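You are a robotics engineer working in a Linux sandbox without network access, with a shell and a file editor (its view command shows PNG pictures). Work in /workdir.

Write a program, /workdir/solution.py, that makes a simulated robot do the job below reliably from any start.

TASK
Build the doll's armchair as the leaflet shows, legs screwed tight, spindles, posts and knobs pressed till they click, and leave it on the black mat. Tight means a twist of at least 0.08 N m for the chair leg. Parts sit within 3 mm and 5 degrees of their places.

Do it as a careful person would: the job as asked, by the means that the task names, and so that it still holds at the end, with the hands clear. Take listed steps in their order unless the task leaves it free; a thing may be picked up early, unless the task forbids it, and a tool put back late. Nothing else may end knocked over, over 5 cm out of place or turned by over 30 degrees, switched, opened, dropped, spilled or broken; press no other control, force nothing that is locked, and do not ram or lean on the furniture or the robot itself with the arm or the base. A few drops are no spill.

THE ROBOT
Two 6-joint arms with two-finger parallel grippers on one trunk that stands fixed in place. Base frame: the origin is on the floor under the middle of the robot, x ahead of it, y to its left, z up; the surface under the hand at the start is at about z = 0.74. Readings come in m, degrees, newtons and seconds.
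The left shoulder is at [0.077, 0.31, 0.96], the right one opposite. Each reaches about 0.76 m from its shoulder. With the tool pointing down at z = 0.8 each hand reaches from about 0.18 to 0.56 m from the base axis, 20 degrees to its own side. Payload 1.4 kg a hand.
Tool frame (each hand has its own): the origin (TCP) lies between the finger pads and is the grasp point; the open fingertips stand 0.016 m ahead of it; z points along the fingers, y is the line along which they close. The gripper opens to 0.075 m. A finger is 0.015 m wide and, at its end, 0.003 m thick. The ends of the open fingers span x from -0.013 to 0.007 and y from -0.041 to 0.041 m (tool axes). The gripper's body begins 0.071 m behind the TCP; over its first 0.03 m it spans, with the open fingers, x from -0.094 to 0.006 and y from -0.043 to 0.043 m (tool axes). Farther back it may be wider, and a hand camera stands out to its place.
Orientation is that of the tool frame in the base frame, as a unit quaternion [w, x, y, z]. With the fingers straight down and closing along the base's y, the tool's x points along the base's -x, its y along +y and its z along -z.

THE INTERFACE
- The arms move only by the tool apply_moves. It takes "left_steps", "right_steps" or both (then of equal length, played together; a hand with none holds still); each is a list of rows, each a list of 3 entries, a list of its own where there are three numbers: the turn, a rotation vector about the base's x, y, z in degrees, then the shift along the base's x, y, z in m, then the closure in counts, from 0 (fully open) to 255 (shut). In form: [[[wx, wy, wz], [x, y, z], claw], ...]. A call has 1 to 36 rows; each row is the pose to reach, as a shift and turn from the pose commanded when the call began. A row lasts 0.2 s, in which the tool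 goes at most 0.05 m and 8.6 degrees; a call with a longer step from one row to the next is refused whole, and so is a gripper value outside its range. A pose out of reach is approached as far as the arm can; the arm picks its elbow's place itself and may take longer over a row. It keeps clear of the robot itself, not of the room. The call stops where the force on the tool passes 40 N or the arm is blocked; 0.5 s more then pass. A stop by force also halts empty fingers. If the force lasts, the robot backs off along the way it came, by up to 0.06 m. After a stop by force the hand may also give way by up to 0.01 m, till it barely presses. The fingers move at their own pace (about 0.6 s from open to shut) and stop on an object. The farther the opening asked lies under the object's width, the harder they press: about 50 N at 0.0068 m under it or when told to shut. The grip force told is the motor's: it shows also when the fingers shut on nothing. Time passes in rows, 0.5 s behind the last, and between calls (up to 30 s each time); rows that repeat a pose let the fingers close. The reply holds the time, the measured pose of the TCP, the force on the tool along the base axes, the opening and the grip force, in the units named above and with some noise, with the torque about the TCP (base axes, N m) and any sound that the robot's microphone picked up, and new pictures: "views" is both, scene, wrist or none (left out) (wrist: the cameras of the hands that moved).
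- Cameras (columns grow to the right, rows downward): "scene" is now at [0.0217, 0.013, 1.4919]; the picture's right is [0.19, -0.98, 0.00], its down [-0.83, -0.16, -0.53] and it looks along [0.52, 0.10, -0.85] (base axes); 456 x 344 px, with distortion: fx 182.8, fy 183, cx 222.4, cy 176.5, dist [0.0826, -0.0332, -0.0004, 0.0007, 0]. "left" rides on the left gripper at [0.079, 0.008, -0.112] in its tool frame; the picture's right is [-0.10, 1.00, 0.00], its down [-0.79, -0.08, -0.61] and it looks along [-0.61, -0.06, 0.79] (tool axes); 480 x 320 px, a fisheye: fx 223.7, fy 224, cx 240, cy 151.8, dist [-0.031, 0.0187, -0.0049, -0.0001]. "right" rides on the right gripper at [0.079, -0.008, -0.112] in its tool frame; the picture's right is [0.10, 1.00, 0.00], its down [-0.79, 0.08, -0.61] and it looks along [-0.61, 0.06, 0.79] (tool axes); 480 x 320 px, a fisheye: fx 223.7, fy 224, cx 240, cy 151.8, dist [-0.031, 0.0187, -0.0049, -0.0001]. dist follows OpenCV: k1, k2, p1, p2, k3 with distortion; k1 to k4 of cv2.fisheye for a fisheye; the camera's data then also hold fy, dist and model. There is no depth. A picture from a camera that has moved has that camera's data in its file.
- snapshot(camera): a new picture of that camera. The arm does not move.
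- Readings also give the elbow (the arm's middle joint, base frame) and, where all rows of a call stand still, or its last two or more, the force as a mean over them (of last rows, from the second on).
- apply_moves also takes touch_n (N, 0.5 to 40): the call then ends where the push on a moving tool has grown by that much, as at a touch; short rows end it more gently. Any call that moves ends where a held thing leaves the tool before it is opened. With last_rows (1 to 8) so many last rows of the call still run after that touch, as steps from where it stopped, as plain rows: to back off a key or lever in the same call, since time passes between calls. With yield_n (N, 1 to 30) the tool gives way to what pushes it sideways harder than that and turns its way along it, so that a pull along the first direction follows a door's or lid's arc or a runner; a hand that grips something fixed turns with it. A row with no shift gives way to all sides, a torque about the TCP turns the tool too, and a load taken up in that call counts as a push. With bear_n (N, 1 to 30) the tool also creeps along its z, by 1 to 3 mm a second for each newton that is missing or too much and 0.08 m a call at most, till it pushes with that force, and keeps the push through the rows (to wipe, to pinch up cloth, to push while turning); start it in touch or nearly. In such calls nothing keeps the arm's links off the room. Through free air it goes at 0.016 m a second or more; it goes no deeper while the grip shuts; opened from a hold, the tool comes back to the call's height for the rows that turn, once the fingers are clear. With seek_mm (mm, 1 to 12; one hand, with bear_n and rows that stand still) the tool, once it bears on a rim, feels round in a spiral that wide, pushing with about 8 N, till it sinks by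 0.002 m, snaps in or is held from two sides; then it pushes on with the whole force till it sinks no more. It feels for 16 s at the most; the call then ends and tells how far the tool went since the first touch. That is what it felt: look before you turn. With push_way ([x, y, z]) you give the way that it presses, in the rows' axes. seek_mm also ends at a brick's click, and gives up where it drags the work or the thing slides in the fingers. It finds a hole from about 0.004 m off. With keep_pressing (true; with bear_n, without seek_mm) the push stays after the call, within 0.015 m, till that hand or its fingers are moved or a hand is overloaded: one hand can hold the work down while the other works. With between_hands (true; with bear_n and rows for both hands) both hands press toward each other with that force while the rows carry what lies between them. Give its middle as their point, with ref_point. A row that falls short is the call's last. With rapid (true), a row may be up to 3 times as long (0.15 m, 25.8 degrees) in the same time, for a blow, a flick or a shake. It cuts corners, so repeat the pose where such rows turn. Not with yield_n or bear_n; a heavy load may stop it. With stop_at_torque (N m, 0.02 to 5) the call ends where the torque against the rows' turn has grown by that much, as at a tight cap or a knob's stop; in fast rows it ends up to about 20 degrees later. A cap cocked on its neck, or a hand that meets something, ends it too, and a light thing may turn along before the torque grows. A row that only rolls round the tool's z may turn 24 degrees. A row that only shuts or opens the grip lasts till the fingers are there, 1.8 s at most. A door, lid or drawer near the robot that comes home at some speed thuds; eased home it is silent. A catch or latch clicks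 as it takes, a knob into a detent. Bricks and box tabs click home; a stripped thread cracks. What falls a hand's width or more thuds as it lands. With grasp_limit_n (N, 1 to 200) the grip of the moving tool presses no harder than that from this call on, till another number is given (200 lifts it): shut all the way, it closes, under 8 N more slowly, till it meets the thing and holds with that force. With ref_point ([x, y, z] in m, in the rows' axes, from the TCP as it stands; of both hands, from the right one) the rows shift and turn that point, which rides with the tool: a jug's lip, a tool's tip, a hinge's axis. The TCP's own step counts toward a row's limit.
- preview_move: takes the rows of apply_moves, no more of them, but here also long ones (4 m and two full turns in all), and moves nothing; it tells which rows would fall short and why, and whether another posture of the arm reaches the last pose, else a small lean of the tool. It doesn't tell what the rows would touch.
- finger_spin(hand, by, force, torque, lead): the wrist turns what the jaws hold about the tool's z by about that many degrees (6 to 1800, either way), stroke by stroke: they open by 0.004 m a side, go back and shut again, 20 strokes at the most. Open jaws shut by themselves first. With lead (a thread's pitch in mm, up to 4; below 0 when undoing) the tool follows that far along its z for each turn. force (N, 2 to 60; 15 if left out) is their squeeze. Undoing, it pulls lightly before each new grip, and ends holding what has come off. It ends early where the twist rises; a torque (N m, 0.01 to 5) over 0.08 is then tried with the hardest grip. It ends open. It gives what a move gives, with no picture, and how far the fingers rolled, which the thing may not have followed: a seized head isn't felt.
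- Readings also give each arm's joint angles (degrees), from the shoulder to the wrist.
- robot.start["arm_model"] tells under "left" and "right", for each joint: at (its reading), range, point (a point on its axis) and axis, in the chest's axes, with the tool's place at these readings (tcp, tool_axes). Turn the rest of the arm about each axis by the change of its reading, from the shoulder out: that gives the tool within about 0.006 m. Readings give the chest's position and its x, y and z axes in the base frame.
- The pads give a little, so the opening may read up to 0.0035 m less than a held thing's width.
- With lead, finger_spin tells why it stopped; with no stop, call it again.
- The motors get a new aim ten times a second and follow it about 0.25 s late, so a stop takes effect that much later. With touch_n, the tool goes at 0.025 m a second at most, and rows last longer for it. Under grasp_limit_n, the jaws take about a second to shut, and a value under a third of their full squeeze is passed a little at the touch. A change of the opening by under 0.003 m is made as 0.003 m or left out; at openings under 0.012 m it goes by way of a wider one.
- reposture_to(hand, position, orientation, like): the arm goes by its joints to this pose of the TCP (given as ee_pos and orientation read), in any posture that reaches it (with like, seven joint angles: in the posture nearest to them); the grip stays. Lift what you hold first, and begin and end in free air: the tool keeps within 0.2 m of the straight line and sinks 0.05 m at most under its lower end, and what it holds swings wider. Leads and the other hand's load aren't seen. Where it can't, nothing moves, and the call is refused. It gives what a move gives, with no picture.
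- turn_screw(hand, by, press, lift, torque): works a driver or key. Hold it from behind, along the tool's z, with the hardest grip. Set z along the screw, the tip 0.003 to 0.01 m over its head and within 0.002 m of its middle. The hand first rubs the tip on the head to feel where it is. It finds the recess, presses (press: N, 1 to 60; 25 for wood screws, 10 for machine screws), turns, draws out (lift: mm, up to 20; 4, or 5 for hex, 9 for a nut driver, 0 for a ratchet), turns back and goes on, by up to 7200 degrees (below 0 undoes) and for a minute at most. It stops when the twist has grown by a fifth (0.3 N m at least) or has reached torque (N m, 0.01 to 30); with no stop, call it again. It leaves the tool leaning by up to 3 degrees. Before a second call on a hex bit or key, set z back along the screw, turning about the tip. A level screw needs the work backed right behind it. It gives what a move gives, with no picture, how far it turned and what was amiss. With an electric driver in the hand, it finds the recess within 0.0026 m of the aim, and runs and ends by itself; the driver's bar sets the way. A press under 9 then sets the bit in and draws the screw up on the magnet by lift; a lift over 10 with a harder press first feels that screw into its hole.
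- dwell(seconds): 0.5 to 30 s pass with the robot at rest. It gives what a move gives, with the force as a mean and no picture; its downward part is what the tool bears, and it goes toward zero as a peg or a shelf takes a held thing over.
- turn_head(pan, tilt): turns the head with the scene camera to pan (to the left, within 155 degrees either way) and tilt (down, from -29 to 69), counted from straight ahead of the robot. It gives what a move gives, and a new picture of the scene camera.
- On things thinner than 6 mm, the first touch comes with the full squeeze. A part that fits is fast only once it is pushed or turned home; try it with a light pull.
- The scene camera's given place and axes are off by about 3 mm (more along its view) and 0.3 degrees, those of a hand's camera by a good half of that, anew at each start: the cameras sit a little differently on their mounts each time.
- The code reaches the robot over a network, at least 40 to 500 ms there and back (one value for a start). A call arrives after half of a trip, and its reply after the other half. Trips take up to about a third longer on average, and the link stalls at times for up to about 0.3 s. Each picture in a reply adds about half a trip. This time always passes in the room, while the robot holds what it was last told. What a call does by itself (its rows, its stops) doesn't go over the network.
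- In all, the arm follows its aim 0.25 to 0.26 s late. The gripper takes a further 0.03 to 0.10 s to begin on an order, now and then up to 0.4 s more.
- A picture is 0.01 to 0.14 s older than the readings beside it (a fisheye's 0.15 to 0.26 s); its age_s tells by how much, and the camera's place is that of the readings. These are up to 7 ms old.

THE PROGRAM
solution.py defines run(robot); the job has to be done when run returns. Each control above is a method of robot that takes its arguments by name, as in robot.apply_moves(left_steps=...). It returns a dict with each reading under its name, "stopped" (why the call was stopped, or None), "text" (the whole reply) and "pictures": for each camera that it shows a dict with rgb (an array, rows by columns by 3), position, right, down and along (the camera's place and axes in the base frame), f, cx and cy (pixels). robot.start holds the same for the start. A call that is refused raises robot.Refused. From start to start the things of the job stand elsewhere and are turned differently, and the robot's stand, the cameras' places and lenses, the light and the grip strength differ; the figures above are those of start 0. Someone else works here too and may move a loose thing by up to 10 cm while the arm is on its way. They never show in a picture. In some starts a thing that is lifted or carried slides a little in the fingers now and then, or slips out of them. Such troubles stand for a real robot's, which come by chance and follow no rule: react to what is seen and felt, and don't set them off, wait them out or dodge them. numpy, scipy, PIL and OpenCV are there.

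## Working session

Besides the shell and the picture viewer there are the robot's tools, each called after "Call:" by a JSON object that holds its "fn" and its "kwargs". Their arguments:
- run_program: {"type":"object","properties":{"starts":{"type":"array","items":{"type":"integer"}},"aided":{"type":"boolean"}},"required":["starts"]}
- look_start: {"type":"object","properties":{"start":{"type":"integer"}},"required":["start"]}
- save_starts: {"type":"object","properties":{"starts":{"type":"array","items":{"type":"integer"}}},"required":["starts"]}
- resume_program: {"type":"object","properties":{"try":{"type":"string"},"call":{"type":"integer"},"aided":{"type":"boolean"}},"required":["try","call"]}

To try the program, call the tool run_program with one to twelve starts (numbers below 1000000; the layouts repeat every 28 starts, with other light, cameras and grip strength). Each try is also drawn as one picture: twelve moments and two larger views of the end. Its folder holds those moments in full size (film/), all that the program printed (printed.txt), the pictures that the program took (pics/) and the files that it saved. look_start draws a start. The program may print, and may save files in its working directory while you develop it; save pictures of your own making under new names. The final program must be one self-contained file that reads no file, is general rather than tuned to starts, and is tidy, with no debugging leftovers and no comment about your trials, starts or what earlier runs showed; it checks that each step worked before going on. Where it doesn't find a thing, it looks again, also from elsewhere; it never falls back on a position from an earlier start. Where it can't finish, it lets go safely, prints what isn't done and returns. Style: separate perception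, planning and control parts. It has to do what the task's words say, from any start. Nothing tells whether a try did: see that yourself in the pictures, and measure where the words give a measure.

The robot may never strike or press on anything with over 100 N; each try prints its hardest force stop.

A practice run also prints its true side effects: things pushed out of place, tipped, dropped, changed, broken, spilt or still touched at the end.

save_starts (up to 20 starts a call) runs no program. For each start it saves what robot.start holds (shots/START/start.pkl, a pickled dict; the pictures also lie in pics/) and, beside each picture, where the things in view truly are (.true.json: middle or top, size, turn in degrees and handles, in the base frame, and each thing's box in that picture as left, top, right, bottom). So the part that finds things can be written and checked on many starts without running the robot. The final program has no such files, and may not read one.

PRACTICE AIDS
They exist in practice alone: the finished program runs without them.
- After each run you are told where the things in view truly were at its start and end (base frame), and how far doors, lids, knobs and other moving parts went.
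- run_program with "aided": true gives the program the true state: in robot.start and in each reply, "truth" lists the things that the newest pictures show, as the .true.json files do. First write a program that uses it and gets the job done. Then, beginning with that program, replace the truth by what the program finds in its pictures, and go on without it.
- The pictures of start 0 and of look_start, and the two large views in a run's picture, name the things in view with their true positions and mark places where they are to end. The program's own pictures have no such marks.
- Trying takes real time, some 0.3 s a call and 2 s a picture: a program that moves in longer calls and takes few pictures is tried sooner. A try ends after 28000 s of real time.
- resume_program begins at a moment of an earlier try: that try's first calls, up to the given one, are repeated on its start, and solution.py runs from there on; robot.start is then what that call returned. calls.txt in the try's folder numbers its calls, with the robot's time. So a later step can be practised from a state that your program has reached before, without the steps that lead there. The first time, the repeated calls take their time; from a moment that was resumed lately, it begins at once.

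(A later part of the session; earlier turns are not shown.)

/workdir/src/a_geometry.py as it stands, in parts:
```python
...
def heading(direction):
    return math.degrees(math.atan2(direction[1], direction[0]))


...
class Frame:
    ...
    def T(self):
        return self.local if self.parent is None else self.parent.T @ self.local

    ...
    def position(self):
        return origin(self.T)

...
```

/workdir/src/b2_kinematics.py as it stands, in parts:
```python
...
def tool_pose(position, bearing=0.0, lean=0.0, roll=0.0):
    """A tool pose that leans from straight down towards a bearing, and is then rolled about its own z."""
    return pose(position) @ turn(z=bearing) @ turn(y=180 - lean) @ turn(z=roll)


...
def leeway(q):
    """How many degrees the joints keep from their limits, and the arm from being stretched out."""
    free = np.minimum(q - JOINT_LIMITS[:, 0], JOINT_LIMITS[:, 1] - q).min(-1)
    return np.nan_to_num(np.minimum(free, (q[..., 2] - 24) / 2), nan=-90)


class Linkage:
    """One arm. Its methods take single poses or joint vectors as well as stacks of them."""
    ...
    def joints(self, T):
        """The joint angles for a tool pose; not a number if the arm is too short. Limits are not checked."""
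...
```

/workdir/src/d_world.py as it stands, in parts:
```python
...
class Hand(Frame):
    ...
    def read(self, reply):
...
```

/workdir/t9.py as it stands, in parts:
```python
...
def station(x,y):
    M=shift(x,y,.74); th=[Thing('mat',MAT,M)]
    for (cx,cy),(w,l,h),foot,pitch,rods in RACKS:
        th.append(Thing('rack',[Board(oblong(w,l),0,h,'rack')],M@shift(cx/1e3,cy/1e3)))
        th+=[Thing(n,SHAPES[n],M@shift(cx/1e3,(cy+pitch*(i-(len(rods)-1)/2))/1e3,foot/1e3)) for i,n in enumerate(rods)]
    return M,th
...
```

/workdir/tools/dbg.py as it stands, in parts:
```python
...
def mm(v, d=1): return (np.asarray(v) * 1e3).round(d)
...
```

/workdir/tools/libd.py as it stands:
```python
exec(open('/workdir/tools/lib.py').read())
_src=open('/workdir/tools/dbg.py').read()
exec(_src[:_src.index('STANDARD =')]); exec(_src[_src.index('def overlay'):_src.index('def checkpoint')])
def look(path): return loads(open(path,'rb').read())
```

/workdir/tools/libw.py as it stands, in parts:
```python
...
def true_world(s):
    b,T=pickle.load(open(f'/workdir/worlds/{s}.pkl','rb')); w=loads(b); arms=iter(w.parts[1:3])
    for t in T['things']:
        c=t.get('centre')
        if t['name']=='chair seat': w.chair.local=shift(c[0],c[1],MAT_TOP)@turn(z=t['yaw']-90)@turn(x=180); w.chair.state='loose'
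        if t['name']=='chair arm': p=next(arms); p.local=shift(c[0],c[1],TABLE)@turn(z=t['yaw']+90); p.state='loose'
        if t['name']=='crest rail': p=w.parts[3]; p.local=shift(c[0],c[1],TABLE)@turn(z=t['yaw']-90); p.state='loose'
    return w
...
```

```bash
cd /workdir && cat src/f_grasping.py
```

```text
# ======================================================================================
# Planning: how to hold each part, where to set it down for a new grip, and where to look from.
# ======================================================================================

BACK_OFF = 0.045
FINGER_GAP = 0.009
RELEASE_GAP = 0.005
REGRIP_COST = 3.0


class Grip(NamedTuple):
    pose: np.ndarray
    width: float
    cost: float


class Site(NamedTuple):
    """Where a part is taken or left: its pose, how far it must rise to be free, and the fingers' gap to it."""
    pose: np.ndarray
    lift: float
    gap: float = FINGER_GAP
    cost: float = 0.0


class Move(NamedTuple):
    """One carry. The poses are the part's, turned about its axis to suit the grip."""
    hand: Hand
    grip: Grip
    source: np.ndarray
    target: Site


def grip_on(point, width, cost, lean, bearing=0, pad=(-2, 0, 4)):
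    """The tool, leaning from a part's -z towards a bearing, with a point of its pads at a point of the part."""
    return Grip(tool_pose(millimetres(point), bearing, lean) @ pose(-millimetres(pad)), width / 1000, cost)


def rod_grips(name, *holds):
    """Grips round a turned part. A hold is a height, a cost and some leans; the steep leans are for a part that lies."""
    shape, grips = SHAPES[name][0], []
    for height, cost, leans in holds:
        radius = 1000 * shape.radius_at(height / 1000)
        for lean in leans:
            pad = (-1, 0, 18 - radius if lean >= 60 else 4)
            grips.append(grip_on((0, 0, height), 2 * radius, cost + (abs(lean - 10) / 50) ** 2, lean, pad=pad))
    housing = Thing("housing", HOUSING, np.eye(4))
    return [grip for grip in grips if housing.clearance(carry(inverse(grip.pose), shape.probes[:, :3])).min() > 0.008]


def board_grips(points, width, bearing, leans):
    """Grips across a board, with the fingertips just above its underside."""
    return [grip_on((x, y, 2.5 + 16 * math.cos(math.radians(lean)) + 5 * math.sin(math.radians(abs(lean)))), width,
                    cost + (abs(lean - 10) / 50) ** 2, lean, bearing + way, pad=(0, 0, 0))
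            for x, y, cost in points for lean in leans for way in (0, 180)]


GRIPS = {"leg": rod_grips("leg", (56, 0, (0, 15, 30, 45, 60, 90))),
         "spindle": rod_grips("spindle", (118, 0, (-20, 10, 20, 30, 40, 50, 60)), (60, 0.3, (70, 90))),
         "tall post": rod_grips("tall post", (132, 0, (-20, 10, 20, 30, 40, 50, 60)), (85, 0.3, (70, 90))),
         "short post": rod_grips("short post", (64, 0, (-20, 10, 20, 30, 40, 50, 60)), (38, 0.3, (70, 90))),
         "arm": board_grips([(-8, 0, 0)], 28, 0, (-20, 0, 20, 30, 45, 60)),
         "crest": board_grips([(0, 0, 0)], 20, 90, (-20, 0, 20, 30, 45, 60)),
         "knob": [grip_on((0, 0, 9.5), 19, (abs(lean - 45) / 100) ** 2, lean, pad=(-1, 0, 8.5)) for lean in (30, 45, 60, 75, 90, 105)]}
SPINS = {name: turns(2, np.arange(0, 360, 15 if isinstance(SHAPES[name][0], Turning) else 360)) for name in SHAPES}


def strain(q):
    """How awkward a posture is; infinite if the arm cannot take it."""
    free = leeway(q)
    awkward = 3 / np.maximum(free, 1) + 0.15 * (q[..., 5] / 90) ** 2 + 0.3 * (q[..., 4] / 70) ** 2
    return np.where(free > 2, awkward, np.inf)


def tightness(room):
    return np.where(room > 0.001, 0.004 / np.maximum(room, 0.001), np.inf)


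def stations(tools, lift):
    """For tool poses at a site: those, the poses backed off along the fingers, and the lifted ones."""
    return np.array([tools, tools @ shift(z=-BACK_OFF / 2), tools @ shift(z=-BACK_OFF), shift(z=lift / 2) @ tools, shift(z=lift) @ tools])


def rough_cost(hand, tools, lift):
    """A lower bound of what it costs to take or leave a part with these tool poses."""
    lowest = carry(tools, millimetres([(98, 0, -100), (-94, 0, -63), (0, 43, -63), (0, -43, -63), (0, 0, 14)]))[..., 2].min(-1)
    cost = np.full(len(tools), np.inf)
    on = lowest > TABLE
    cost[on] = strain(hand.rough_joints(stations(tools[on], lift)[::2])).max(0) + tightness(0.03)
    return cost


def best_hold(world, part, hand, grip, site):
    """The cost of holding a part like this at a site, and the pose of the part that suits the grip best."""
    poses = site.pose @ SPINS[part.name]
    cost = rough_cost(hand, poses @ grip.pose, site.lift)
    some = np.flatnonzero(np.isfinite(cost))
    if not len(some):
        return np.inf, site.pose
    tools = stations(poses[some] @ grip.pose, site.lift)
    space = Space(world, hand, grip.width + 2 * site.gap, world.assembly(part), others=[], bare=True)
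    room = space.clearance_at(tools.reshape(-1, 4, 4)).reshape(tools.shape[:2]).min(0)
    cost[some] += tightness(room) - tightness(0.03)
    return cost.min(), poses[cost.argmin()]


def resting_places(world, part, count=30):
    """Free places on the bench where a part may be set down, in all its turns."""
    shape, sites = part.shapes[0], []
    things = [thing for thing in world.surroundings() if thing not in (part, world.mat, world.bench, world.border)]
    spots = vec([(x, y, TABLE + 0.01) for x in np.arange(0.22, 0.6, 0.035) for y in np.arange(-0.42, 0.43, 0.035)])
    off_mat = np.abs(carry(inverse(world.station.T), spots)[:, :2]).max(1) - MAT_SIDE / 2
    spots = spots[world.on_bench(spots, shape.radius + 0.02) & (np.abs(off_mat) > min(shape.radius, 0.02))]
    room = np.min([np.linalg.norm(spots[:, None, :2] - carry(thing.T, thing.probes[:, :3])[:, :2], axis=-1).min(1)
                   for thing in things], axis=0) - shape.radius
    costs = 0.02 / np.maximum(room + 0.03, 0.001) + np.abs(spots[:, 0] - 0.35) + np.abs(np.abs(spots[:, 1]) - 0.15)
    for i in np.argsort(costs)[:count]:
        for rest in RESTS[part.name][:2 if part.name in ("leg", "knob") else 1]:
            round_about = isinstance(shape, Turning) and rest[2, 2] > 0.9
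            for yaw in np.arange(0, 360, 360 if round_about else 30):
                sites.append(Site(shift(*spots[i, :2], world.floor_at(spots[i])) @ turn(z=yaw) @ rest, 0.03, cost=costs[i]))
    room = clearance(carry_probes(np.array([site.pose for site in sites]), part.probes), things)
    return [site for site, free in zip(sites, room) if free > 0.012]


def plan_carry(world, part, source, target):
    """The first carry on the best way from one site to another: straight there, or by a place for a new grip."""
    options = [(hand, grip) for hand in world.hands for grip in GRIPS[part.name]]
    sites, spins, holds = [source, target], SPINS[part.name], {}

    def estimates(some):
        poses = np.array([site.pose for site in some])[:, None] @ spins
        return vec([rough_cost(hand, (poses @ grip.pose).reshape(-1, 4, 4), some[0].lift).reshape(len(some), -1).min(1)
                    + grip.cost / 2 for hand, grip in options])

    def confirmed(*entries):
        """Replace estimates by true costs. Tells whether they were all true already."""
        for option, site in entries:
            if (option, site) not in holds:
                cost, holds[option, site] = best_hold(world, part, *options[option], sites[site])
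                table[option, site] = cost + options[option][1].cost / 2
                return False
        return True

    def move(option, site):
        return Move(*options[option], holds[option, 0], sites[site]._replace(pose=holds[option, site]))

    table = np.hstack([estimates([source]), estimates([target])])
    while True:
        direct = table[:, :2].sum(1)
        best = direct.argmin()
        if not np.isfinite(direct[best]) or confirmed((best, 0), (best, 1)):
            break
    if direct[best] < REGRIP_COST + 2:
        return move(best, 1)
    places = resting_places(world, part)
    sites, table = sites + places, np.hstack([table, estimates(places)])
    extra = vec([site.cost for site in places]) + REGRIP_COST
    while True:
        there, onward = table[:, :1] + table[:, 2:], table[:, 1:2] + table[:, 2:]
        total = there.min(0) + np.minimum(onward.min(0), 30 + extra) + extra
        place = total.argmin()
        first, second = there[:, place].argmin(), onward[:, place].argmin()
        if total[place] >= direct[best]:
            break
        if confirmed((first, 0), (second, 1), (first, place + 2), (second, place + 2)):
            return move(first, place + 2)
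    if np.isfinite(direct[best]):
        return move(best, 1)
    raise Stuck(f"no way to take hold of the {part.name}")


def viewpoint(world, hand, point, others, distance=0.2, across=None):
    """A free tool pose from which a hand's camera sees a point well; if a direction is given, from across that."""
    tools, costs = [], []
    for bearing, elevation, aside, reach in itertools.product(range(-120, 121, 15), (20, 35, 50, 65), (-25, 0, 25), (0.85, 1.1, 1.4)):
        T = tool_pose((0, 0, 0), bearing + aside, 72 - elevation)
        sight = tool_pose((0, 0, 0), bearing, 90 - elevation)[:3, 2]
        tools.append(pose(point - distance * reach * sight - carry(T, origin(hand.camera.local))) @ T)
        alike = 0 if across is None else math.cos(math.radians(bearing - heading(across))) ** 2
        costs.append(2 * reach + 1.5 * alike + abs(elevation - 40) / 50 + abs(aside) / 200)
    tools = np.array(tools)
    costs += strain(hand.rough_joints(tools)) + 0.3 * np.linalg.norm(origin(tools) - hand.position, axis=1)
    space = Space(world, hand, FULL_OPENING, others=others)
    for some in np.array_split(np.argsort(costs), 20):
        for i in some[np.isfinite(costs[some]) & (space.clearance_at(tools[some]) > 0.02)]:
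            eye = origin(tools[i] @ hand.camera.local)
            around = point + 0.012 * vec([(0, 0, 1), (1, 0, 0.5), (-1, 0, 0.5), (0, 1, 0.5), (0, -1, 0.5)])
            ranges = cast(eye, unit(around - eye), space.obstacles)[0]
            if (ranges > np.linalg.norm(around - eye, axis=1) - 0.025).all():
                return tools[i]
    return None


def plan_strokes(world, leg):
    """The hand, the grip and the widest range of turns in which a leg on its stud can be turned."""
    angles, plans = np.arange(0, 360, 5), []
    for hand, grip in itertools.product(world.hands, GRIPS["leg"][:4]):
        tools = leg.T @ turns(2, angles) @ grip.pose
        q = hand.rough_joints(np.array([tools, tools @ shift(z=-0.02)]))
        free = (leeway(q) > 4).all(0) & (np.abs(q[0, :, 4]) < 65)
        space = Space(world, hand, grip.width + 2 * FINGER_GAP, [leg], others=[], bare=True)
        free[free] = space.clearance_at(tools[free]) > 0.012
        for first in np.flatnonzero(free & ~np.roll(free, 1)):
            span = angles[np.roll(free, -first).argmin() - 1]
            used = min(span, 170)
            plans.append((used / (1 + grip.cost), hand, grip, angles[first] + (span + used) / 2, used))
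    best = max(plans, key=lambda plan: plan[0], default=(0,))
    if best[0] < 10:
        raise Stuck("no room to turn a leg")
    return best[1:]


# ======================================================================================
# Planning: turning the chair over. By a leg it is laid on its side; by the seat's edge it is stood up.
# ======================================================================================

CHAIR_MIDDLE = millimetres(0, 0, -20)
SIDE_ANGLE = 96.0
HOVER = 0.004


class Turnover(NamedTuple):
    hand: Hand
    grip: Grip
    path: np.ndarray


def hovering(world, rotations, middles):
    """Poses of the chair, turned like this and with its middle over these points, in which it just touches the mat."""
    balls = np.vstack([carry_probes(inverse(world.chair.T) @ part.T, part.probes) for part in world.assembly(world.chair)])
    poses = rotations.copy()
    poses[..., :2, 3] = middles[..., :2] - (rotations[..., :3, :3] @ CHAIR_MIDDLE)[..., :2]
    poses[..., 2, 3] = MAT_TOP - (rotations[..., 2, :3] @ balls[:, :3].T - balls[:, 3]).min(-1)
    return poses


def turnover_paths(world, axis, angle, ends, swivels, swivel_first):
    """Paths on which the chair turns about one of its own axes, swivels about the vertical and comes to end points."""
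    share = np.linspace(0, 1, 10)
    moved, tipped = (np.minimum(2.25 * share, 1), np.maximum(1.8 * share - 0.8, 0)) if swivel_first else (share, share)
    start = carry(world.chair.T, CHAIR_MIDDLE)
    tips = np.array([pose(rotation=world.chair.T[:3, :3]) @ turn(*(axis * angle * part)) for part in tipped])
    paths = hovering(world, turns(2, np.outer(swivels, moved)) @ tips, start + (ends - start)[:, None] * moved[:, None])
    paths[:, 0] = world.chair.T
    paths[:, 1:-1, 2, 3] += HOVER
    return paths


def turnovers(world, batches):
    """The free ones among batches of (grip, paths, costs), the cheapest first."""
    options = []
    for hand, (grip, paths, costs) in itertools.product(world.hands, batches):
        tools = paths @ grip.pose
        q = hand.rough_joints(np.concatenate([tools, tools[:, [0, -1]] @ shift(z=-BACK_OFF)], 1))
        steps = np.abs(np.diff(q[:, :-2], axis=1)).max((1, 2))
        costs = costs + grip.cost + strain(q).max(1) + np.where(steps < 50, steps / 100, np.inf)
        options += [(costs[i], Turnover(hand, grip, paths[i])) for i in np.argsort(costs)[:25] if np.isfinite(costs[i])]
    load = world.assembly(world.chair)
    balls = np.vstack([carry_probes(inverse(world.chair.T) @ part.T, part.probes) for part in load])
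    for _, option in sorted(options, key=lambda option: option[0])[:300]:
        hand, grip, path = option
        space, tools = Space(world, hand, grip.width + 2 * FINGER_GAP, load, others=[], bare=True), path @ grip.pose
        if space.clearance_at(np.concatenate([tools, tools[[0, -1]] @ shift(z=-BACK_OFF)])).min() > 0.008:
            room = clearance(carry_probes(path, balls), space.obstacles)
            if room[1:].min() > min(0.012, room[0] - 0.001):
                yield option


def stances(world):
    """Upright poses of the chair with all its feet on the mat, and how hard the rest of the job is in each."""
    offsets = np.linspace(-0.044, 0.044, 9)
    middles = vec([world.station.position + (x, y, 0) for x in offsets for y in offsets])
    yaws = turns(2, np.arange(-75, 61, 15))
    poses = hovering(world, np.repeat(yaws, len(middles), 0), np.tile(middles, (len(yaws), 1)))
    feet = carry(inverse(world.station.T) @ poses, millimetres([(x, y, 0) for x, y in STUDS]))
    edge = MAT_SIDE / 2 - np.abs(feet[..., :2]).max((1, 2))
    poses, costs = poses[edge > 0.018][::2], 0.02 / edge[edge > 0.018][::2]
    for seating in sum(UPPER_SEATINGS[1:5], []):
        places = (poses @ seating.pose)[:, None] @ SPINS[seating.name][::3]
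        hands = world.hands[1:] if seating.name.endswith("post") else world.hands
        costs += np.min([rough_cost(hand, (places @ grip.pose).reshape(-1, 4, 4), seating.mouth + 0.015).reshape(len(poses), -1).min(1)
                         + grip.cost for hand in hands for grip in GRIPS[seating.name]], axis=0).clip(0, 5) / 2
    return poses, costs


def plan_standing(world, goals):
    """How to stand up the chair that lies on its side; None if there is no way."""
    upward = world.chair.T[2, :3]
    side = 90 * round(heading(upward) / 90)
    outward = turn(z=side)[:3, 0]
    axis, angle = unit(np.cross(vec(0, 0, 1), upward)), angle_between(upward, vec(0, 0, 1))
    edge = outward * (82 if side % 180 else 75)
    grips = [Grip(pose(millimetres(edge - 8 * outward + (0, 0, -9))) @ turn(z=side + slant) @ turn(y=-90) @ turn(z=roll), 0.018, abs(slant) / 60)
             for slant in (-25, 0, 25) for roll in (90, -90)]
    poses, costs = goals
    swivels = wrap(vec([heading(T[:3, 0]) for T in poses]) - heading((world.chair.T @ turn(*axis * angle))[:3, 0]))
    batches = []
    for short in (0, 5, 10):
        paths = turnover_paths(world, axis, angle - short, origin(poses), swivels, True)
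        batches += [(grip, paths, costs + short / 8 + np.abs(swivels) / 300) for grip in grips]
    return next(turnovers(world, batches), None)


def plan_laying(world, goals):
    """How to lay the upturned chair on its side so that it can then be stood up. It hangs from the leg that its weight tightens."""
    ends, swivels = map(vec, zip(*[(world.station.position + (x, y, 0), swivel) for x in (-0.035, 0, 0.035) for y in (-0.035, 0, 0.035)
                                   for swivel in range(-45, 46, 15)]))
    batches = []
    for side in (0, 90, 180, 270):
        downward, axis = turn(z=side)[:3, 0], turn(z=side - 90)[:3, 0]
        leg = min(LEG_SEATINGS, key=lambda seating: origin(seating.pose) @ (downward + axis))
        paths = turnover_paths(world, axis, SIDE_ANGLE, ends, swivels, False)
        costs = np.abs(swivels) / 100 + 8 * np.linalg.norm(origin(paths[:, -1])[:, :2] - world.station.position[:2], axis=1)
        for lean, way in itertools.product((30, 45, 60), (0, 180)):
            grip = grip_on((0, 0, 50), 23, abs(lean - 45) / 50, lean if way == 0 else -lean, way - side)
            batches.append((grip._replace(pose=leg.pose @ grip.pose), paths, costs))
    upturned = world.chair.local
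    for option in itertools.islice(turnovers(world, batches), 25):
        world.chair.local = option.path[-1]
        onward = plan_standing(world, goals)
        world.chair.local = upturned
        if onward:
            return option
    raise Stuck("no way to turn the chair over")
```

```bash
cd /workdir && cat src/g_control.py src/h_skills.py tools/dbg.py t17.py tools/libw.py
```

```text
# ======================================================================================
# Control: driving soft joints with friction to true poses.
# ======================================================================================

STIFFNESS = np.radians(vec(80, 80, 80, 10, 10, 10))
FRICTION = vec(0.35, 0.55, 0.75, 0.65, 0.6, 0.55)
FULL_OPENING = 0.075


def claw_for(width):
    return int(np.interp(width, (0, 0.019, 0.0461, FULL_OPENING), (255, 190, 100, 0)))


def wind_up(linkage, q, force, point):
    """How many degrees the joints must be aimed past their place to exert a force at a point given in the tool's axes."""
    lever = linkage.tool(q)[:3, :3] @ point
    return linkage.jacobian(q).T @ np.r_[np.cross(lever, force), force] / STIFFNESS


class Servo:
    """Keeps track of what one arm was told, and aims its joints past their places by what friction takes."""

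    def __init__(self, hand):
        self.hand, self.aim, self.claw = hand, hand.q.copy(), 0
        self.bias, self.friction = np.zeros(6), FRICTION.copy()
        self.sure = False
        self.push = None

    def load(self, q):
        """The wind-up for the force that the hand is to exert."""
        return np.zeros(6) if self.push is None else wind_up(self.hand.linkage, q, *self.push)

    def aims(self, path):
        """Joint aims for a path of joint vectors."""
        q, lag, out = self.hand.q, self.aim - self.hand.q - self.load(self.hand.q), []
        for step in path:
            lag = np.clip(lag + 5 * (step - q), self.bias - self.friction, self.bias + self.friction)
            out.append(step + lag + self.load(step))
            q = step
        return out

    def correction(self, goal, joints):
        """An aim that brings the chosen joints to the goal and leaves the others stuck."""
        q = self.hand.q
        way = np.sign(goal - q) * joints
        lag = self.aim - q - self.load(q) - self.bias
        lag = np.where(way == 0, lag, way * np.maximum(way * lag, 0.8 * self.friction))
        return q + (goal - q) * joints + lag + self.bias + self.load(q)

    def learn(self, way):
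        """After a free move: how far the joints that moved this way stayed behind their aims."""
        lag = self.aim - self.hand.q - self.load(self.hand.q)
        miss = (lag - self.bias - way * self.friction) * np.abs(way)
        if not self.sure:
            self.aim = self.aim - miss
            self.sure = bool(np.abs(way).sum() >= 4)
        elif np.abs(miss).max() < 2:
            self.bias += 0.15 * miss
            self.friction = np.clip(self.friction + 0.08 * miss * way, 0.5 * FRICTION, 2 * FRICTION)

    def forget(self):
        """The robot changed the aim by itself."""
        self.aim, self.sure = self.hand.q + self.bias + self.load(self.hand.q), False

    def rows(self, aims):
        """Rows for as many of these aims as one call takes, and the aims that are left."""
        base = last = self.hand.linkage.tool(self.aim)
        aims, rows = [np.clip(aim, JOINT_LIMITS[:, 0] + 0.5, JOINT_LIMITS[:, 1] - 0.5) for aim in aims], []
        while aims and len(rows) < 36:
            T = self.hand.linkage.tool(aims[0])
            rotvec = rotvec_of(T[:3, :3] @ base[:3, :3].T)
            if length(rotvec) > 120:
                break
            if gap(last, T)[0] > 0.048 or length(rotvec - (rows[-1][0] if rows else 0)) > 8.4:
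                aims.insert(0, (self.aim + aims[0]) / 2)
                continue
            rows.append([rotvec.tolist(), (origin(T) - origin(base)).tolist(), self.claw])
            self.aim, last = aims.pop(0), T
        return rows, aims


def paced(start, corners, step):
    """Joint vectors along straight ways through the corners, about step metres apart, easing in and out."""
    corners = np.vstack([start, *corners])
    spans = np.maximum(np.linalg.norm(np.radians(np.diff(corners, axis=0)) * JOINT_LEVERS, axis=1), 1e-6)
    marks = np.r_[0, np.cumsum(spans)]
    count = max(2, math.ceil(marks[-1] / step) + 2)
    lengths = np.minimum(1, np.minimum(np.arange(count) + 1, count - np.arange(count)) / 3)
    along = np.cumsum(lengths) / lengths.sum() * marks[-1]
    return list(np.stack([np.interp(along, marks, column) for column in corners.T], 1))


class Rig:
    """The robot's controls, in terms of true poses."""

    def __init__(self, robot, world):
        self.robot, self.world = robot, world
        self.servos = {hand: Servo(hand) for hand in world.hands}
        self.heard = ""

    def call(self, control, **arguments):
        reply = getattr(self.robot, control)(**arguments)
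        if "left_ee_pos" in reply:
            for hand in self.world.hands:
                hand.read(reply)
        self.heard += reply["text"]
        return reply

    def play(self, hand, aims, **options):
        """Send joint aims. Tells why the robot stopped, if it did."""
        servo = self.servos[hand]
        while aims:
            rows, aims = servo.rows(aims)
            reply = self.call("apply_moves", **{hand.side + "_steps": rows}, **options)
            if reply["stopped"]:
                servo.forget()
                return reply["stopped"]
        return None

    def sweep(self, hand, corners, step, free=True):
        path, servo = paced(hand.q, corners, step), self.servos[hand]
        stopped = self.play(hand, servo.aims(path))
        if free and not stopped:
            last = path[-1] - path[max(len(path) - 4, 0)]
            servo.learn(np.sign(last) * (np.abs(last) > 0.5))
        return stopped

    def glide(self, hand, *poses, step=0.012, free=True):
        """Move the tool on straight lines through these poses."""
        corners, last = [], hand.T
        for T in poses:
            distance, angle = gap(last, T)
            count = int(max(distance / 0.015, angle / 5)) + 1
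            corners += [hand.joints_for(blend(last, T, (i + 1) / count)) for i in range(count)]
            last = T
        if leeway(np.array(corners)).min() < -1:
            raise Stuck(f"a straight move is out of the {hand.side} hand's reach")
        return self.sweep(hand, corners, step, free)

    def travel(self, hand, T, step=0.04):
        """Take the tool to a pose by a free way."""
        goal = hand.joints_for(T)
        if leeway(goal) < 0:
            raise Stuck(f"a pose is out of the {hand.side} hand's reach")
        stopped = self.sweep(hand, Space(self.world, hand).route(goal), step)
        if not stopped and length(np.radians(goal - hand.q) * JOINT_LEVERS) > 0.012:
            stopped = self.sweep(hand, [goal], step)
        return stopped

    def settle(self, hand, T, points=((0, 0, 0.01),), within=0.0006, slack=0.002, tries=5):
        """Nudge the joints until points of the tool are level with where this pose has them, and about as high."""
        servo = self.servos[hand]
        for _ in range(tries):
            miss = carry(T, points) - carry(hand.T, points)
            if np.abs(miss[:, :2]).max() < within and np.abs(miss[:, 2]).max() < slack and gap(T, hand.T)[1] < 1.0:
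                return True
            goal = hand.joints_for(T)
            if leeway(goal) < 0:
                return False
            joints = np.abs(np.radians(goal - hand.q)) * JOINT_LEVERS > within / 3
            if self.play(hand, [servo.correction(goal, joints)] * 2):
                return False
        return False

    def set_opening(self, hand, width, **options):
        servo = self.servos[hand]
        servo.claw = claw_for(width)
        return self.play(hand, [servo.aim] * 2, **options)

    def pictures(self, *cameras):
        return {name: self.call("snapshot", camera=name)["pictures"][name] for name in cameras}


# ======================================================================================
# Control: looking, taking hold, setting down and fitting parts.
# ======================================================================================

NUDGED = spread(tilt=0.1, yaw=1.0, xy=0.0015, z=0.0002)
RACKED = spread(tilt=0.4, yaw=0.0, xy=0.0004, z=0.0002)


def in_hand_doubt(part, share=1.0):
    """How a part may have shifted between the flat pads."""
    turned = 8.0 if part.name == "knob" else 0.7
    return seen_from(part.local, np.diag(np.r_[np.radians([turned, max(turned, 2.0), turned]), 0.0015, 0.0004, 0.0015])) * share


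class Skills:
    def __init__(self, rig):
        self.rig, self.world = rig, rig.world

    def look(self, hands, *subjects):
        """Fit the hands and these parts to new pictures. Gives for each part the share of its outline that was found."""
        for part in subjects:
            more = in_hand_doubt(part, 0.5) if part.state == "held" else RACKED if part.state == "racked" else NUDGED
            part.doubt = widen(part.doubt, more)
        outlines = self.world.update(self.rig.pictures(*[hand.side for hand in hands]), subjects)
        found = vec([[outline.support(part) for part in subjects] for outline in outlines]).reshape(len(hands), -1, 2)
        return (found[..., 0] * found[..., 1]).sum(0) / (found[..., 1].sum(0) + 2)

    def travel(self, hand, T, **options):
        if stopped := self.rig.travel(hand, T, **options):
            raise Stuck(f"the {hand.side} hand was stopped: {stopped}")

    def glide(self, hand, *poses, **options):
        if stopped := self.rig.glide(hand, *poses, **options):
            raise Stuck(f"the {hand.side} hand was stopped: {stopped}")

    def park(self, hand):
        self.travel(hand, tool_pose((0.22, 0.47 * hand.linkage.sign, 1.03), 30 * hand.linkage.sign, 30))

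    def make_way(self, hand, tools):
        """Park the other hand if it is near where this one is to go."""
        other = self.world.other(hand)
        bodies = [thing for T in tools for thing in hand.body_at(T, FULL_OPENING)]
        space = Space(self.world, other, others=bodies)
        space.obstacles, space.floor = bodies, []
        if space.clearance(other.q[None])[0] < 0.029:
            self.park(other)

    def post_watcher(self, hand, point, tools):
        """Bring the other hand's camera to where it sees a point from across this hand's line of sight."""
        other = self.world.other(hand)
        bodies = [thing for T in tools for thing in hand.body_at(T, hand.width + 2 * RELEASE_GAP)]
        T = viewpoint(self.world, other, point, bodies, across=point - origin(tools[0] @ hand.camera.local))
        if T is None:
            self.make_way(hand, tools)
            return []
        self.travel(other, T)
        return [other]

    def take(self, part, move):
        """Take hold of a part, and check that the fingers stopped at its width."""
        hand, grip = move.hand, move.grip
        part.local = part.local @ inverse(part.T) @ move.source
        self.make_way(hand, stations(part.T @ grip.pose, 0.05))
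        self.travel(hand, part.T @ grip.pose @ shift(z=-BACK_OFF - 0.01))
        self.rig.set_opening(hand, grip.width + 2 * FINGER_GAP)
        for distance in (BACK_OFF * 0.6, 0.0):
            if self.look([hand], part)[0] < 0.4:
                raise Stuck(f"the {part.name} is not where it was")
            self.glide(hand, part.T @ grip.pose @ shift(z=-BACK_OFF * 0.6), part.T @ grip.pose @ shift(z=-distance), step=0.008)
        self.rig.settle(hand, part.T @ grip.pose, within=0.0015, slack=0.0015, tries=3)
        self.rig.set_opening(hand, 0.0)
        if not -0.005 < hand.width - grip.width < 0.003:
            raise Stuck(f"the fingers missed the {part.name}")
        part.attach(hand)
        centred = carry(part.local, origin(grip.pose))[1]
        part.local = shift(y=-centred) @ part.local
        part.state, hand.held, part.doubt = "held", part, in_hand_doubt(part)

    def lift(self, hand, height):
        self.glide(hand, shift(z=height) @ hand.T, step=0.008, free=False)

    def release(self, hand, state, gap=RELEASE_GAP):
        """Open the fingers and draw them back."""
        part = hand.held
        part.attach(self.world.chair if state == "mounted" else None)
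        part.state, hand.held = state, None
        self.rig.set_opening(hand, hand.width + 2 * gap + 0.002)
        self.glide(hand, hand.T @ shift(z=-BACK_OFF), step=0.008, free=False)

# ---------------------------------------------------------------- development hooks
import pickle, time, io, base64, os, sys, traceback
np.set_printoptions(precision=4, suppress=True, linewidth=220)
DBG = dict(n=0, t0=time.time(), log=[], looks=0, t=0.0)
def mm(v, d=1): return (np.asarray(v) * 1e3).round(d)
def tw(T): t = twist_of(T); return f"r{np.degrees(t[:3]).round(2)} t{mm(t[3:])}"
def say(*a): print(f"[{DBG['n']} {DBG['t']:.0f}s w{time.time()-DBG['t0']:.0f}]", *a, flush=True)
STANDARD = ('time_s', 'left_', 'right_', 'chest', 'head pan', 'left joints', 'right joints')
_call = Rig.call
def call(self, control, **kw):
    DBG['n'] += 1
    r = _call(self, control, **kw)
    DBG['t'] = r.get('time_s', DBG['t']); DBG['reply'] = r
    extra = [l for l in r['text'].split('\n') if l and not l.startswith(STANDARD) and control != 'snapshot']
    if extra: say(control, ' | '.join(extra))
    if control != 'snapshot':
        DBG['log'].append((DBG['n'], control, kw, {k: v for k, v in r.items() if k not in ('pictures', 'text')},
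            {h.side: (s.aim.copy(), h.q.copy(), s.load(h.q), s.sure) for h, s in self.servos.items()}))
    return r
Rig.call = call
def overlay(o, sc=2):
    v = o.view; im = (255 * (v.rgb[..., ::-1] / 255.) ** 0.75).astype(np.uint8)
    im = cv2.resize(im, None, fx=sc, fy=sc, interpolation=cv2.INTER_CUBIC)
    if len(o.pixels):
        m, e = o.edges(2); good = np.minimum(2 * m * (np.abs(e) < 1), 1).max(1)
        for u, g in zip(o.pixels, good):
            c = tuple(np.round((u + .5) * sc - .5).astype(int)); cv2.circle(im, c, 1, (0, 255, 255) if g > 0.5 else (255, 0, 255), -1)
    return np.ascontiguousarray(im[::-1, ::-1]) if v.fisheye else im[:640, :]
class _P(pickle.Pickler):
    def persistent_id(s, o):
        if isinstance(o, list) and id(o) in _SH: return ('shapes', _SH[id(o)])
        if isinstance(o, type) and globals().get(o.__name__) is o and o.__module__ == Frame.__module__: return ('class', o.__name__)
        if o is DBG.get('robot') and o is not None: return ('robot', '')
class _U(pickle.Unpickler):
    def persistent_load(s, p): return _SHN[p[1]] if p[0] == 'shapes' else globals()[p[1]] if p[0] == 'class' else DBG.get('robot')
_SHN = dict(SHAPES, MAT=MAT, BENCH=BENCH, BORDER=BENCH_BORDER, LEAFLET=LEAFLET, PEDESTAL=PEDESTAL, F1=FINGERS[1], F2=FINGERS[-1], HOUSING=HOUSING, CAMERA=CAMERA, **{f'L{i}': l[2] for i, l in enumerate(LINKS)})
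_SH = {id(v): k for k, v in _SHN.items()}
def dumps(o): f = io.BytesIO(); _P(f).dump(o); return f.getvalue()
def loads(b): return _U(io.BytesIO(b)).load()
def checkpoint(o, label):
    os.makedirs('ck', exist_ok=True); open(f"ck/{DBG['n']:04d}.pkl", 'wb').write(dumps((DBG['n'], o))); say('CHECKPOINT', label)
_update = World.update
def update(self, pictures, subjects=(), *a, **k):
    os.makedirs('look', exist_ok=True); name = f"look/{DBG['n']:04d}"
    open(name + '.pkl', 'wb').write(dumps((self, pictures, subjects)))
    fr = self.hands + list(subjects); before = [f.local for f in fr]
    outs = _update(self, pictures, subjects, *a, **k)
    say('look', '+'.join(pictures), ' '.join('%.2f/%d' % o.support() for o in outs), *[f"| {getattr(f,'name',None) or f.side[0]} {tw(inverse(b)@f.local)}" for f, b in zip(fr, before) if b is not f.local])
    cv2.imwrite(name + '.jpg', np.hstack([overlay(o) for o in outs]))
    return outs
World.update = update
def status(rig, h, T=None):
    s = rig.servos[h]
    say(h.side, origin(h.T).round(4), 'q', h.q.round(0), 'lag', (s.aim - h.q - s.load(h.q)).round(1), 'F', h.force.round(1), 'M', h.torque, 'w', mm(h.width), '' if T is None else f"miss {mm(origin(h.T)-origin(T))} {rotvec_of(h.T[:3,:3]@T[:3,:3].T).round(1)}")
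def develop(robot, fresh, body):
    DBG['robot'] = robot
    try:
        if STATE:
            DBG['n'], o = loads(base64.b64decode(STATE))
        else:
            o = fresh(robot)
        body(o)
    except Exception:
        traceback.print_exc(file=sys.stdout)
    finally:
        pickle.dump(DBG['log'], open('log.pkl', 'wb')); say('END')
exec(open('tools/libw.py').read())
for s in map(int,sys.argv[1:]):
    w=true_world(s); m=w.station.position; out=[]; t=time.time()
    for x in sorted(LEG_SEATINGS,key=lambda x:-length(origin(w.chair.T@x.pose)-w.hands[0].linkage.foot)):
        p=mount(w,x); h,g,a,u=plan_strokes(w,p); out.append('%s%d:%d'%(h.side[0],angle_between(g.pose[:3,2],vec(0,0,-1)),u))
    t1=time.time(); goals=stances(w); t2=time.time()
    try:
        o=plan_laying(w,goals); P=o.path[-1]; com=carry(P,CHAIR_MIDDLE); leg=min(w.parts[6:10],key=lambda l:length(l.local[:2,3]-o.grip.pose[:2,3])); L=P@leg.local
        tq=np.cross(com-origin(L),vec(0,0,-3.4))@L[:3,2]
        w.chair.local=P; o2=plan_standing(w,goals); E=o2.path[-1]
        print(s,mm(m[:2],0),*out,'| lay',o.hand.side[0],'tq %.2f'%tq,'up',P[2,:3].round(1),*[o.hand.rough_joints(T@o.grip.pose)[3:].round(0) for T in o.path[[0,-1]]],'| stand',o2.hand.side[0],*[o2.hand.rough_joints(T@o2.grip.pose)[3:].round(0) for T in o2.path[[0,-1]]],'yaw %.0f tilt %.0f'%(heading(E[:3,0]),angle_between(E[:3,2],vec(0,0,1))),mm(origin(E)-m,0)[:2],'t %.0f %.0f %.0f'%(t1-t,t2-t1,time.time()-t2))
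    except Stuck as e: print(s,mm(m[:2],0),*out,e)
exec(open('/workdir/tools/libd.py').read())
def true_world(s):
    b,T=pickle.load(open(f'/workdir/worlds/{s}.pkl','rb')); w=loads(b); arms=iter(w.parts[1:3])
    for t in T['things']:
        c=t.get('centre')
        if t['name']=='chair seat': w.chair.local=shift(c[0],c[1],MAT_TOP)@turn(z=t['yaw']-90)@turn(x=180); w.chair.state='loose'
        if t['name']=='chair arm': p=next(arms); p.local=shift(c[0],c[1],TABLE)@turn(z=t['yaw']+90); p.state='loose'
        if t['name']=='crest rail': p=w.parts[3]; p.local=shift(c[0],c[1],TABLE)@turn(z=t['yaw']-90); p.state='loose'
    return w
def mount(w,seating):
    p=next(p for p in w.parts if p.name==seating.name and p.state!='mounted'); p.parent,p.local,p.state=w.chair,seating.pose,'mounted'; return p
```

View /workdir/start0/pics/000_scene.png

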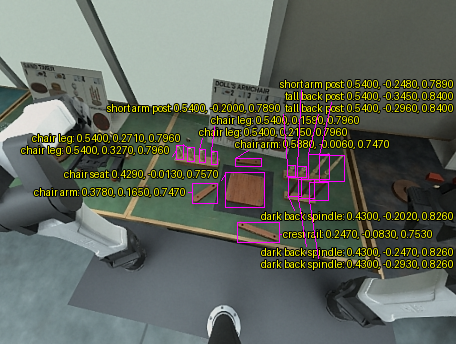

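```bash
cd /workdir && cat tools/libd.py tools/lib.py tools/sub.py | head -80; cat > t18.py <<'EOF'
exec(open('tools/libw.py').read())
l=Linkage('right')
for z in (0.85,0.9):
  for lean in (50,60,65,70,80,90):
    out=[]
    for b in (0,30,60,-30,-60):
      for roll in (90,):
        r=np.arange(0.2,0.8,0.01)
        ok=[leeway(l.joints(tool_pose((0.06+x,-0.3,z),b,lean,roll)))>3 or leeway(l.joints(tool_pose((0.06+x,-0.3,z),b,lean,-roll)))>3 for x in r]
        ok=np.array(ok); out.append('%d:%.2f-%.2f'%(b,r[ok].min(),r[ok].max()) if ok.any() else '%d:none'%b)
    print(z,lean,out)
for s in range(28):
    w=true_world(s); print(s,mm(w.station.position[:2],0),'seat',mm(w.chair.position-w.station.position,0)[:2],'%.0f'%heading(w.chair.T[:3,0]),'leaflet',mm(w.leaflet.local[:2,3],0), [ (p.name,*mm(p.position-w.station.position,0)[:2]) for p in w.parts[1:4]])
EOF
python3 t18.py | sed 's/np.float64//g'
```

```text
exec(open('/workdir/tools/lib.py').read())
_src=open('/workdir/tools/dbg.py').read()
exec(_src[:_src.index('STANDARD =')]); exec(_src[_src.index('def overlay'):_src.index('def checkpoint')])
def look(path): return loads(open(path,'rb').read())
import pickle,time,glob,sys,os,json
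for f in sorted(glob.glob('/workdir/src/*.py')): exec(compile(open(f).read(),f,'exec'))
exec(open('/workdir/tools/draw.py').read())
np.set_printoptions(precision=4, suppress=True, linewidth=200)
def hand_pose(r,h): return pose(r[h+'_ee_pos'],Rotation.from_quat(np.roll(r[h+'_orientation'],-1)).as_matrix())
def rectify(v,o,ex,ey,xr,yr,res=0.00025,grid=0.01,label=''):
    xs=np.arange(xr[0],xr[1],res); ys=np.arange(yr[1],yr[0],-res)
    P=vec(o)+xs[None,:,None]*vec(ex)+ys[:,None,None]*vec(ey)
    im=cv2.remap(v.rgb,v.project(P).astype(np.float32),None,cv2.INTER_CUBIC)
    im=np.ascontiguousarray((255*(np.clip(im[...,::-1],0,255)/255.)**0.7).astype(np.uint8)); ov=im.copy()
    for x in np.arange(math.ceil(xr[0]/grid),xr[1]/grid)*grid:
        u=int(round((x-xr[0])/res)); cv2.line(ov,(u,0),(u,len(ys)),(255,255,255)); cv2.putText(im,'%.0f'%(x*1e3),(u-8,10),0,0.33,(0,255,255))
    for y in np.arange(math.ceil(yr[0]/grid),yr[1]/grid)*grid:
        u=int(round((yr[1]-y)/res)); cv2.line(ov,(0,u),(len(xs),u),(255,255,255)); cv2.putText(im,'%.0f'%(y*1e3),(0,u+3),0,0.33,(0,255,255))
    cv2.putText(im,label,(30,25),0,0.45,(0,0,255))
    return cv2.addWeighted(im,0.8,ov,0.2,0)
def side(v,foot,zr,w=0.02,res=0.00025,label=''):
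    d=vec(foot)-v.position; ex=unit(vec(d[1],-d[0],0)); return rectify(v,foot,ex,(0,0,1),(-w,w),zr,res,0.01,label)
from scipy.spatial import cKDTree
def calibrate(P,free,build,iters=6,sig=2.0,verbose=True):
    """P: dict of params (mm). build(P)-> list of (frames,sighting); frames persist between builds."""
    P0=dict(P)
    for it in range(iters):
        H=np.eye(len(free))/sig**2; g=np.array([(P0[k]-P[k])/sig**2 for k in free]); tot=[]
        base=build(P)
        for frames,s in base:
            if frames:
                saved=[f.doubt for f in frames]; 
                for f in frames:
                    if not hasattr(f,'d0'): f.d0=f.doubt
                    f.doubt=f.d0*(1 if it==0 else 0.4)
                fit(frames,[s],3)
        outs=[Outline(*s,pitch=3) for _,s in base]
        cols=[[] for _ in base]
        for k in free:
            Q=dict(P); Q[k]+=0.01
            for n,(frames,s) in enumerate(build(Q)):
                o=outs[n]
                if not len(o.points): cols[n].append(np.zeros(0)); continue
                pts=np.vstack([carry(t.T,p) for t in s[1] for sh in t.shapes for p,_ in sh.outline(carry(inverse(t.T),s[0].position),3/s[0].focal[0])])
                d,j=cKDTree(pts).query(o.points)
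                cols[n].append(np.where(d<5e-5,((s[0].project(pts[j])-o.pixels)*o.normals).sum(1)/0.01,0))
        for n,(frames,s) in enumerate(base):
            o=outs[n]
            if not len(o.points): continue
            m,e=o.edges(4); sg=max(0.6,1.8-0.4*it); w=m*np.exp(-.5*(e/sg)**2); w/=w.sum(1,keepdims=True)+.15
            W=w.sum(1); r=(w*e).sum(1)/(W+1e-9); Jp=np.array(cols[n]).T; tot.append((W.sum(),(W*r*r).sum(),len(W)))
            if frames:
                Jf=np.hstack([b@f.d0 for b,f in zip(o.jacobian(frames),frames)]); A=Jf.T@(Jf*W[:,None])+np.eye(Jf.shape[1]); B=Jf.T@(Jp*W[:,None])
                H+=Jp.T@(Jp*W[:,None])-B.T@np.linalg.solve(A,B); g+=Jp.T@(W*r)-B.T@np.linalg.solve(A,Jf.T@(W*r))
            else: H+=Jp.T@(Jp*W[:,None]); g+=Jp.T@(W*r)
        d=np.linalg.solve(H,g)
        for k,x in zip(free,d): P[k]+=x
        t=np.sum(tot,0); print(it,'share %.3f rms %.3f'%(t[0]/t[2],(t[1]/t[0])**.5))
    sd=np.sqrt(np.diag(np.linalg.inv(H)))
    if verbose: print(', '.join('%s=%.2f(%.2f)'%(k,P[k],s) for k,s in zip(free,sd)))
    return outs
def sub(path,a,b,n=1):
    s=open(path).read(); assert a in s,(path,a); open(path,'w').write(s.replace(a,b,n))
def between(path,a,b,new):
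    s=open(path).read(); i=s.index(a); j=s.index(b,i) if b else len(s); open(path,'w').write(s[:i]+new+s[j:])
0.85 50 ['0:0.29-0.71', '30:0.20-0.71', '60:0.20-0.55', '-30:0.20-0.71', '-60:0.20-0.55']
0.85 60 ['0:0.32-0.73', '30:0.20-0.73', '60:0.20-0.57', '-30:0.20-0.73', '-60:0.20-0.57']
0.85 65 ['0:0.33-0.74', '30:0.20-0.74', '60:0.20-0.58', '-30:0.20-0.74', '-60:0.20-0.58']
0.85 70 ['0:0.38-0.75', '30:0.20-0.75', '60:0.20-0.58', '-30:0.20-0.75', '-60:0.20-0.58']
0.85 80 ['0:0.49-0.76', '30:0.20-0.76', '60:0.20-0.60', '-30:0.20-0.76', '-60:0.20-0.60']
0.85 90 ['0:0.57-0.75', '30:0.51-0.75', '60:0.20-0.70', '-30:0.51-0.75', '-60:0.20-0.70']
0.9 50 ['0:0.20-0.70', '30:0.20-0.70', '60:0.20-0.54', '-30:0.20-0.70', '-60:0.20-0.54']
0.9 60 ['0:0.30-0.73', '30:0.20-0.73', '60:0.20-0.56', '-30:0.20-0.73', '-60:0.20-0.56']
0.9 65 ['0:0.33-0.74', '30:0.20-0.74', '60:0.20-0.57', '-30:0.20-0.74', '-60:0.20-0.57']
0.9 70 ['0:0.34-0.75', '30:0.20-0.75', '60:0.20-0.58', '-30:0.20-0.75', '-60:0.20-0.58']
0.9 80 ['0:0.42-0.76', '30:0.20-0.76', '60:0.20-0.61', '-30:0.20-0.76', '-60:0.20-0.61']
0.9 90 ['0:0.54-0.76', '30:0.48-0.76', '60:0.20-0.71', '-30:0.48-0.76', '-60:0.20-0.71']
0 [429. -17.] seat [-0.  4.] 0 leaflet [236.  31.] [('arm', (159.0), (11.0)), ('arm', (-51.0), (182.0)), ('crest', (-182.0), (-66.0))]
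1 [381. 135.] seat [ 17. -11.] 1 leaflet [192.  21.] [('arm', (-2.0), (219.0)), ('arm', (-123.0), (293.0)), ('crest', (-20.0), (-371.0))]
2 [379.  86.] seat [14.  5.] 14 leaflet [209.  84.] [('arm', (-109.0), (265.0)), ('arm', (212.0), (382.0)), ('crest', (67.0), (-272.0))]
3 [428. -14.] seat [-8.  8.] 4 leaflet [ 175. -100.] [('arm', (-40.0), (312.0)), ('arm', (-77.0), (193.0)), ('crest', (-70.0), (-356.0))]
4 [428. -12.] seat [22. -0.] 0 leaflet [ 201. -153.] [('arm', (-95.0), (319.0)), ('arm', (82.0), (398.0)), ('crest', (-114.0), (-311.0))]
5 [381. -16.] seat [-16.   1.] -8 leaflet [ 237. -110.] [('arm', (-86.0), (232.0)), ('arm', (153.0), (56.0)), ('crest', (-108.0), (-317.0))]
6 [426.  90.] seat [-14.  -7.] 6 leaflet [233. -17.] [('arm', (-162.0), (89.0)), ('arm', (63.0), (421.0)), ('crest', (-49.0), (-381.0))]
7 [426. -13.] seat [ 8. 12.] -8 leaflet [237.  -4.] [('arm', (-118.0), (280.0)), ('arm', (-128.0), (432.0)), ('crest', (50.0), (-265.0))]
8 [380.  87.] seat [20. -1.] -8 leaflet [218. -55.] [('arm', (-170.0), (65.0)), ('arm', (6.0), (324.0)), ('crest', (-15.0), (-380.0))]
9 [427.  37.] seat [19. -1.] -8 leaflet [222. -50.] [('arm', (56.0), (280.0)), ('arm', (28.0), (417.0)), ('crest', (-122.0), (-240.0))]
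10 [387.  37.] seat [14. 22.] 2 leaflet [232. -20.] [('arm', (-15.0), (254.0)), ('arm', (-28.0), (393.0)), ('crest', (-150.0), (-191.0))]
11 [330.  85.] seat [22. 10.] -3 leaflet [165. -19.] [('arm', (36.0), (220.0)), ('arm', (-127.0), (388.0)), ('crest', (113.0), (-416.0))]
12 [428. 139.] seat [-17.  -1.] 8 leaflet [245. -52.] [('arm', (16.0), (173.0)), ('arm', (11.0), (317.0)), ('crest', (-98.0), (-319.0))]
13 [381.  81.] seat [14. 14.] -1 leaflet [204. -66.] [('arm', (-133.0), (178.0)), ('arm', (28.0), (247.0)), ('crest', (-161.0), (-94.0))]
14 [429.  86.] seat [-12.   7.] 9 leaflet [211. 101.] [('arm', (-144.0), (298.0)), ('arm', (-17.0), (421.0)), ('crest', (-138.0), (-295.0))]
15 [431.  34.] seat [-28.  -1.] -3 leaflet [197.  22.] [('arm', (-34.0), (190.0)), ('arm', (-70.0), (392.0)), ('crest', (247.0), (-329.0))]
16 [425. -15.] seat [-7.  6.] 8 leaflet [230. -51.] [('arm', (-45.0), (225.0)), ('arm', (-158.0), (252.0)), ('crest', (-62.0), (-320.0))]
17 [477. -61.] seat [  4. -11.] -1 leaflet [201. -65.] [('arm', (-171.0), (130.0)), ('arm', (1.0), (359.0)), ('crest', (-178.0), (-175.0))]
18 [381.  38.] seat [14. -9.] 1 leaflet [199.   4.] [('arm', (-123.0), (163.0)), ('arm', (-40.0), (351.0)), ('crest', (-159.0), (-85.0))]
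19 [329.  83.] seat [ 5. -3.] 7 leaflet [243.  41.] [('arm', (-22.0), (244.0)), ('arm', (98.0), (444.0)), ('crest', (270.0), (-380.0))]
20 [429. -22.] seat [-22.  26.] -4 leaflet [227.  51.] [('arm', (-144.0), (209.0)), ('arm', (-49.0), (318.0)), ('crest', (-109.0), (-350.0))]
21 [428. -16.] seat [-1.  3.] -2 leaflet [215.  -1.] [('arm', (-126.0), (161.0)), ('arm', (-121.0), (291.0)), ('crest', (-101.0), (-206.0))]
22 [384.  89.] seat [-25.  11.] -7 leaflet [212.  50.] [('arm', (-0.0), (229.0)), ('arm', (302.0), (347.0)), ('crest', (-122.0), (-228.0))]
23 [434. 139.] seat [ 6. 10.] -1 leaflet [242.  35.] [('arm', (-19.0), (213.0)), ('arm', (-160.0), (71.0)), ('crest', (-88.0), (-310.0))]
24 [379. -15.] seat [ 22. -10.] -7 leaflet [197. 112.] [('arm', (-66.0), (445.0)), ('arm', (-174.0), (-14.0)), ('crest', (-111.0), (-242.0))]
25 [330. 135.] seat [-19.   7.] -7 leaflet [209.  47.] [('arm', (-12.0), (291.0)), ('arm', (240.0), (347.0)), ('crest', (-39.0), (-397.0))]
26 [427.  31.] seat [-13.  11.] 11 leaflet [ 171. -131.] [('arm', (166.0), (440.0)), ('arm', (-99.0), (365.0)), ('crest', (-101.0), (-210.0))]
27 [432. -61.] seat [-3. -8.] 5 leaflet [225.  75.] [('arm', (-185.0), (85.0)), ('arm', (-4.0), (405.0)), ('crest', (48.0), (-246.0))]
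```

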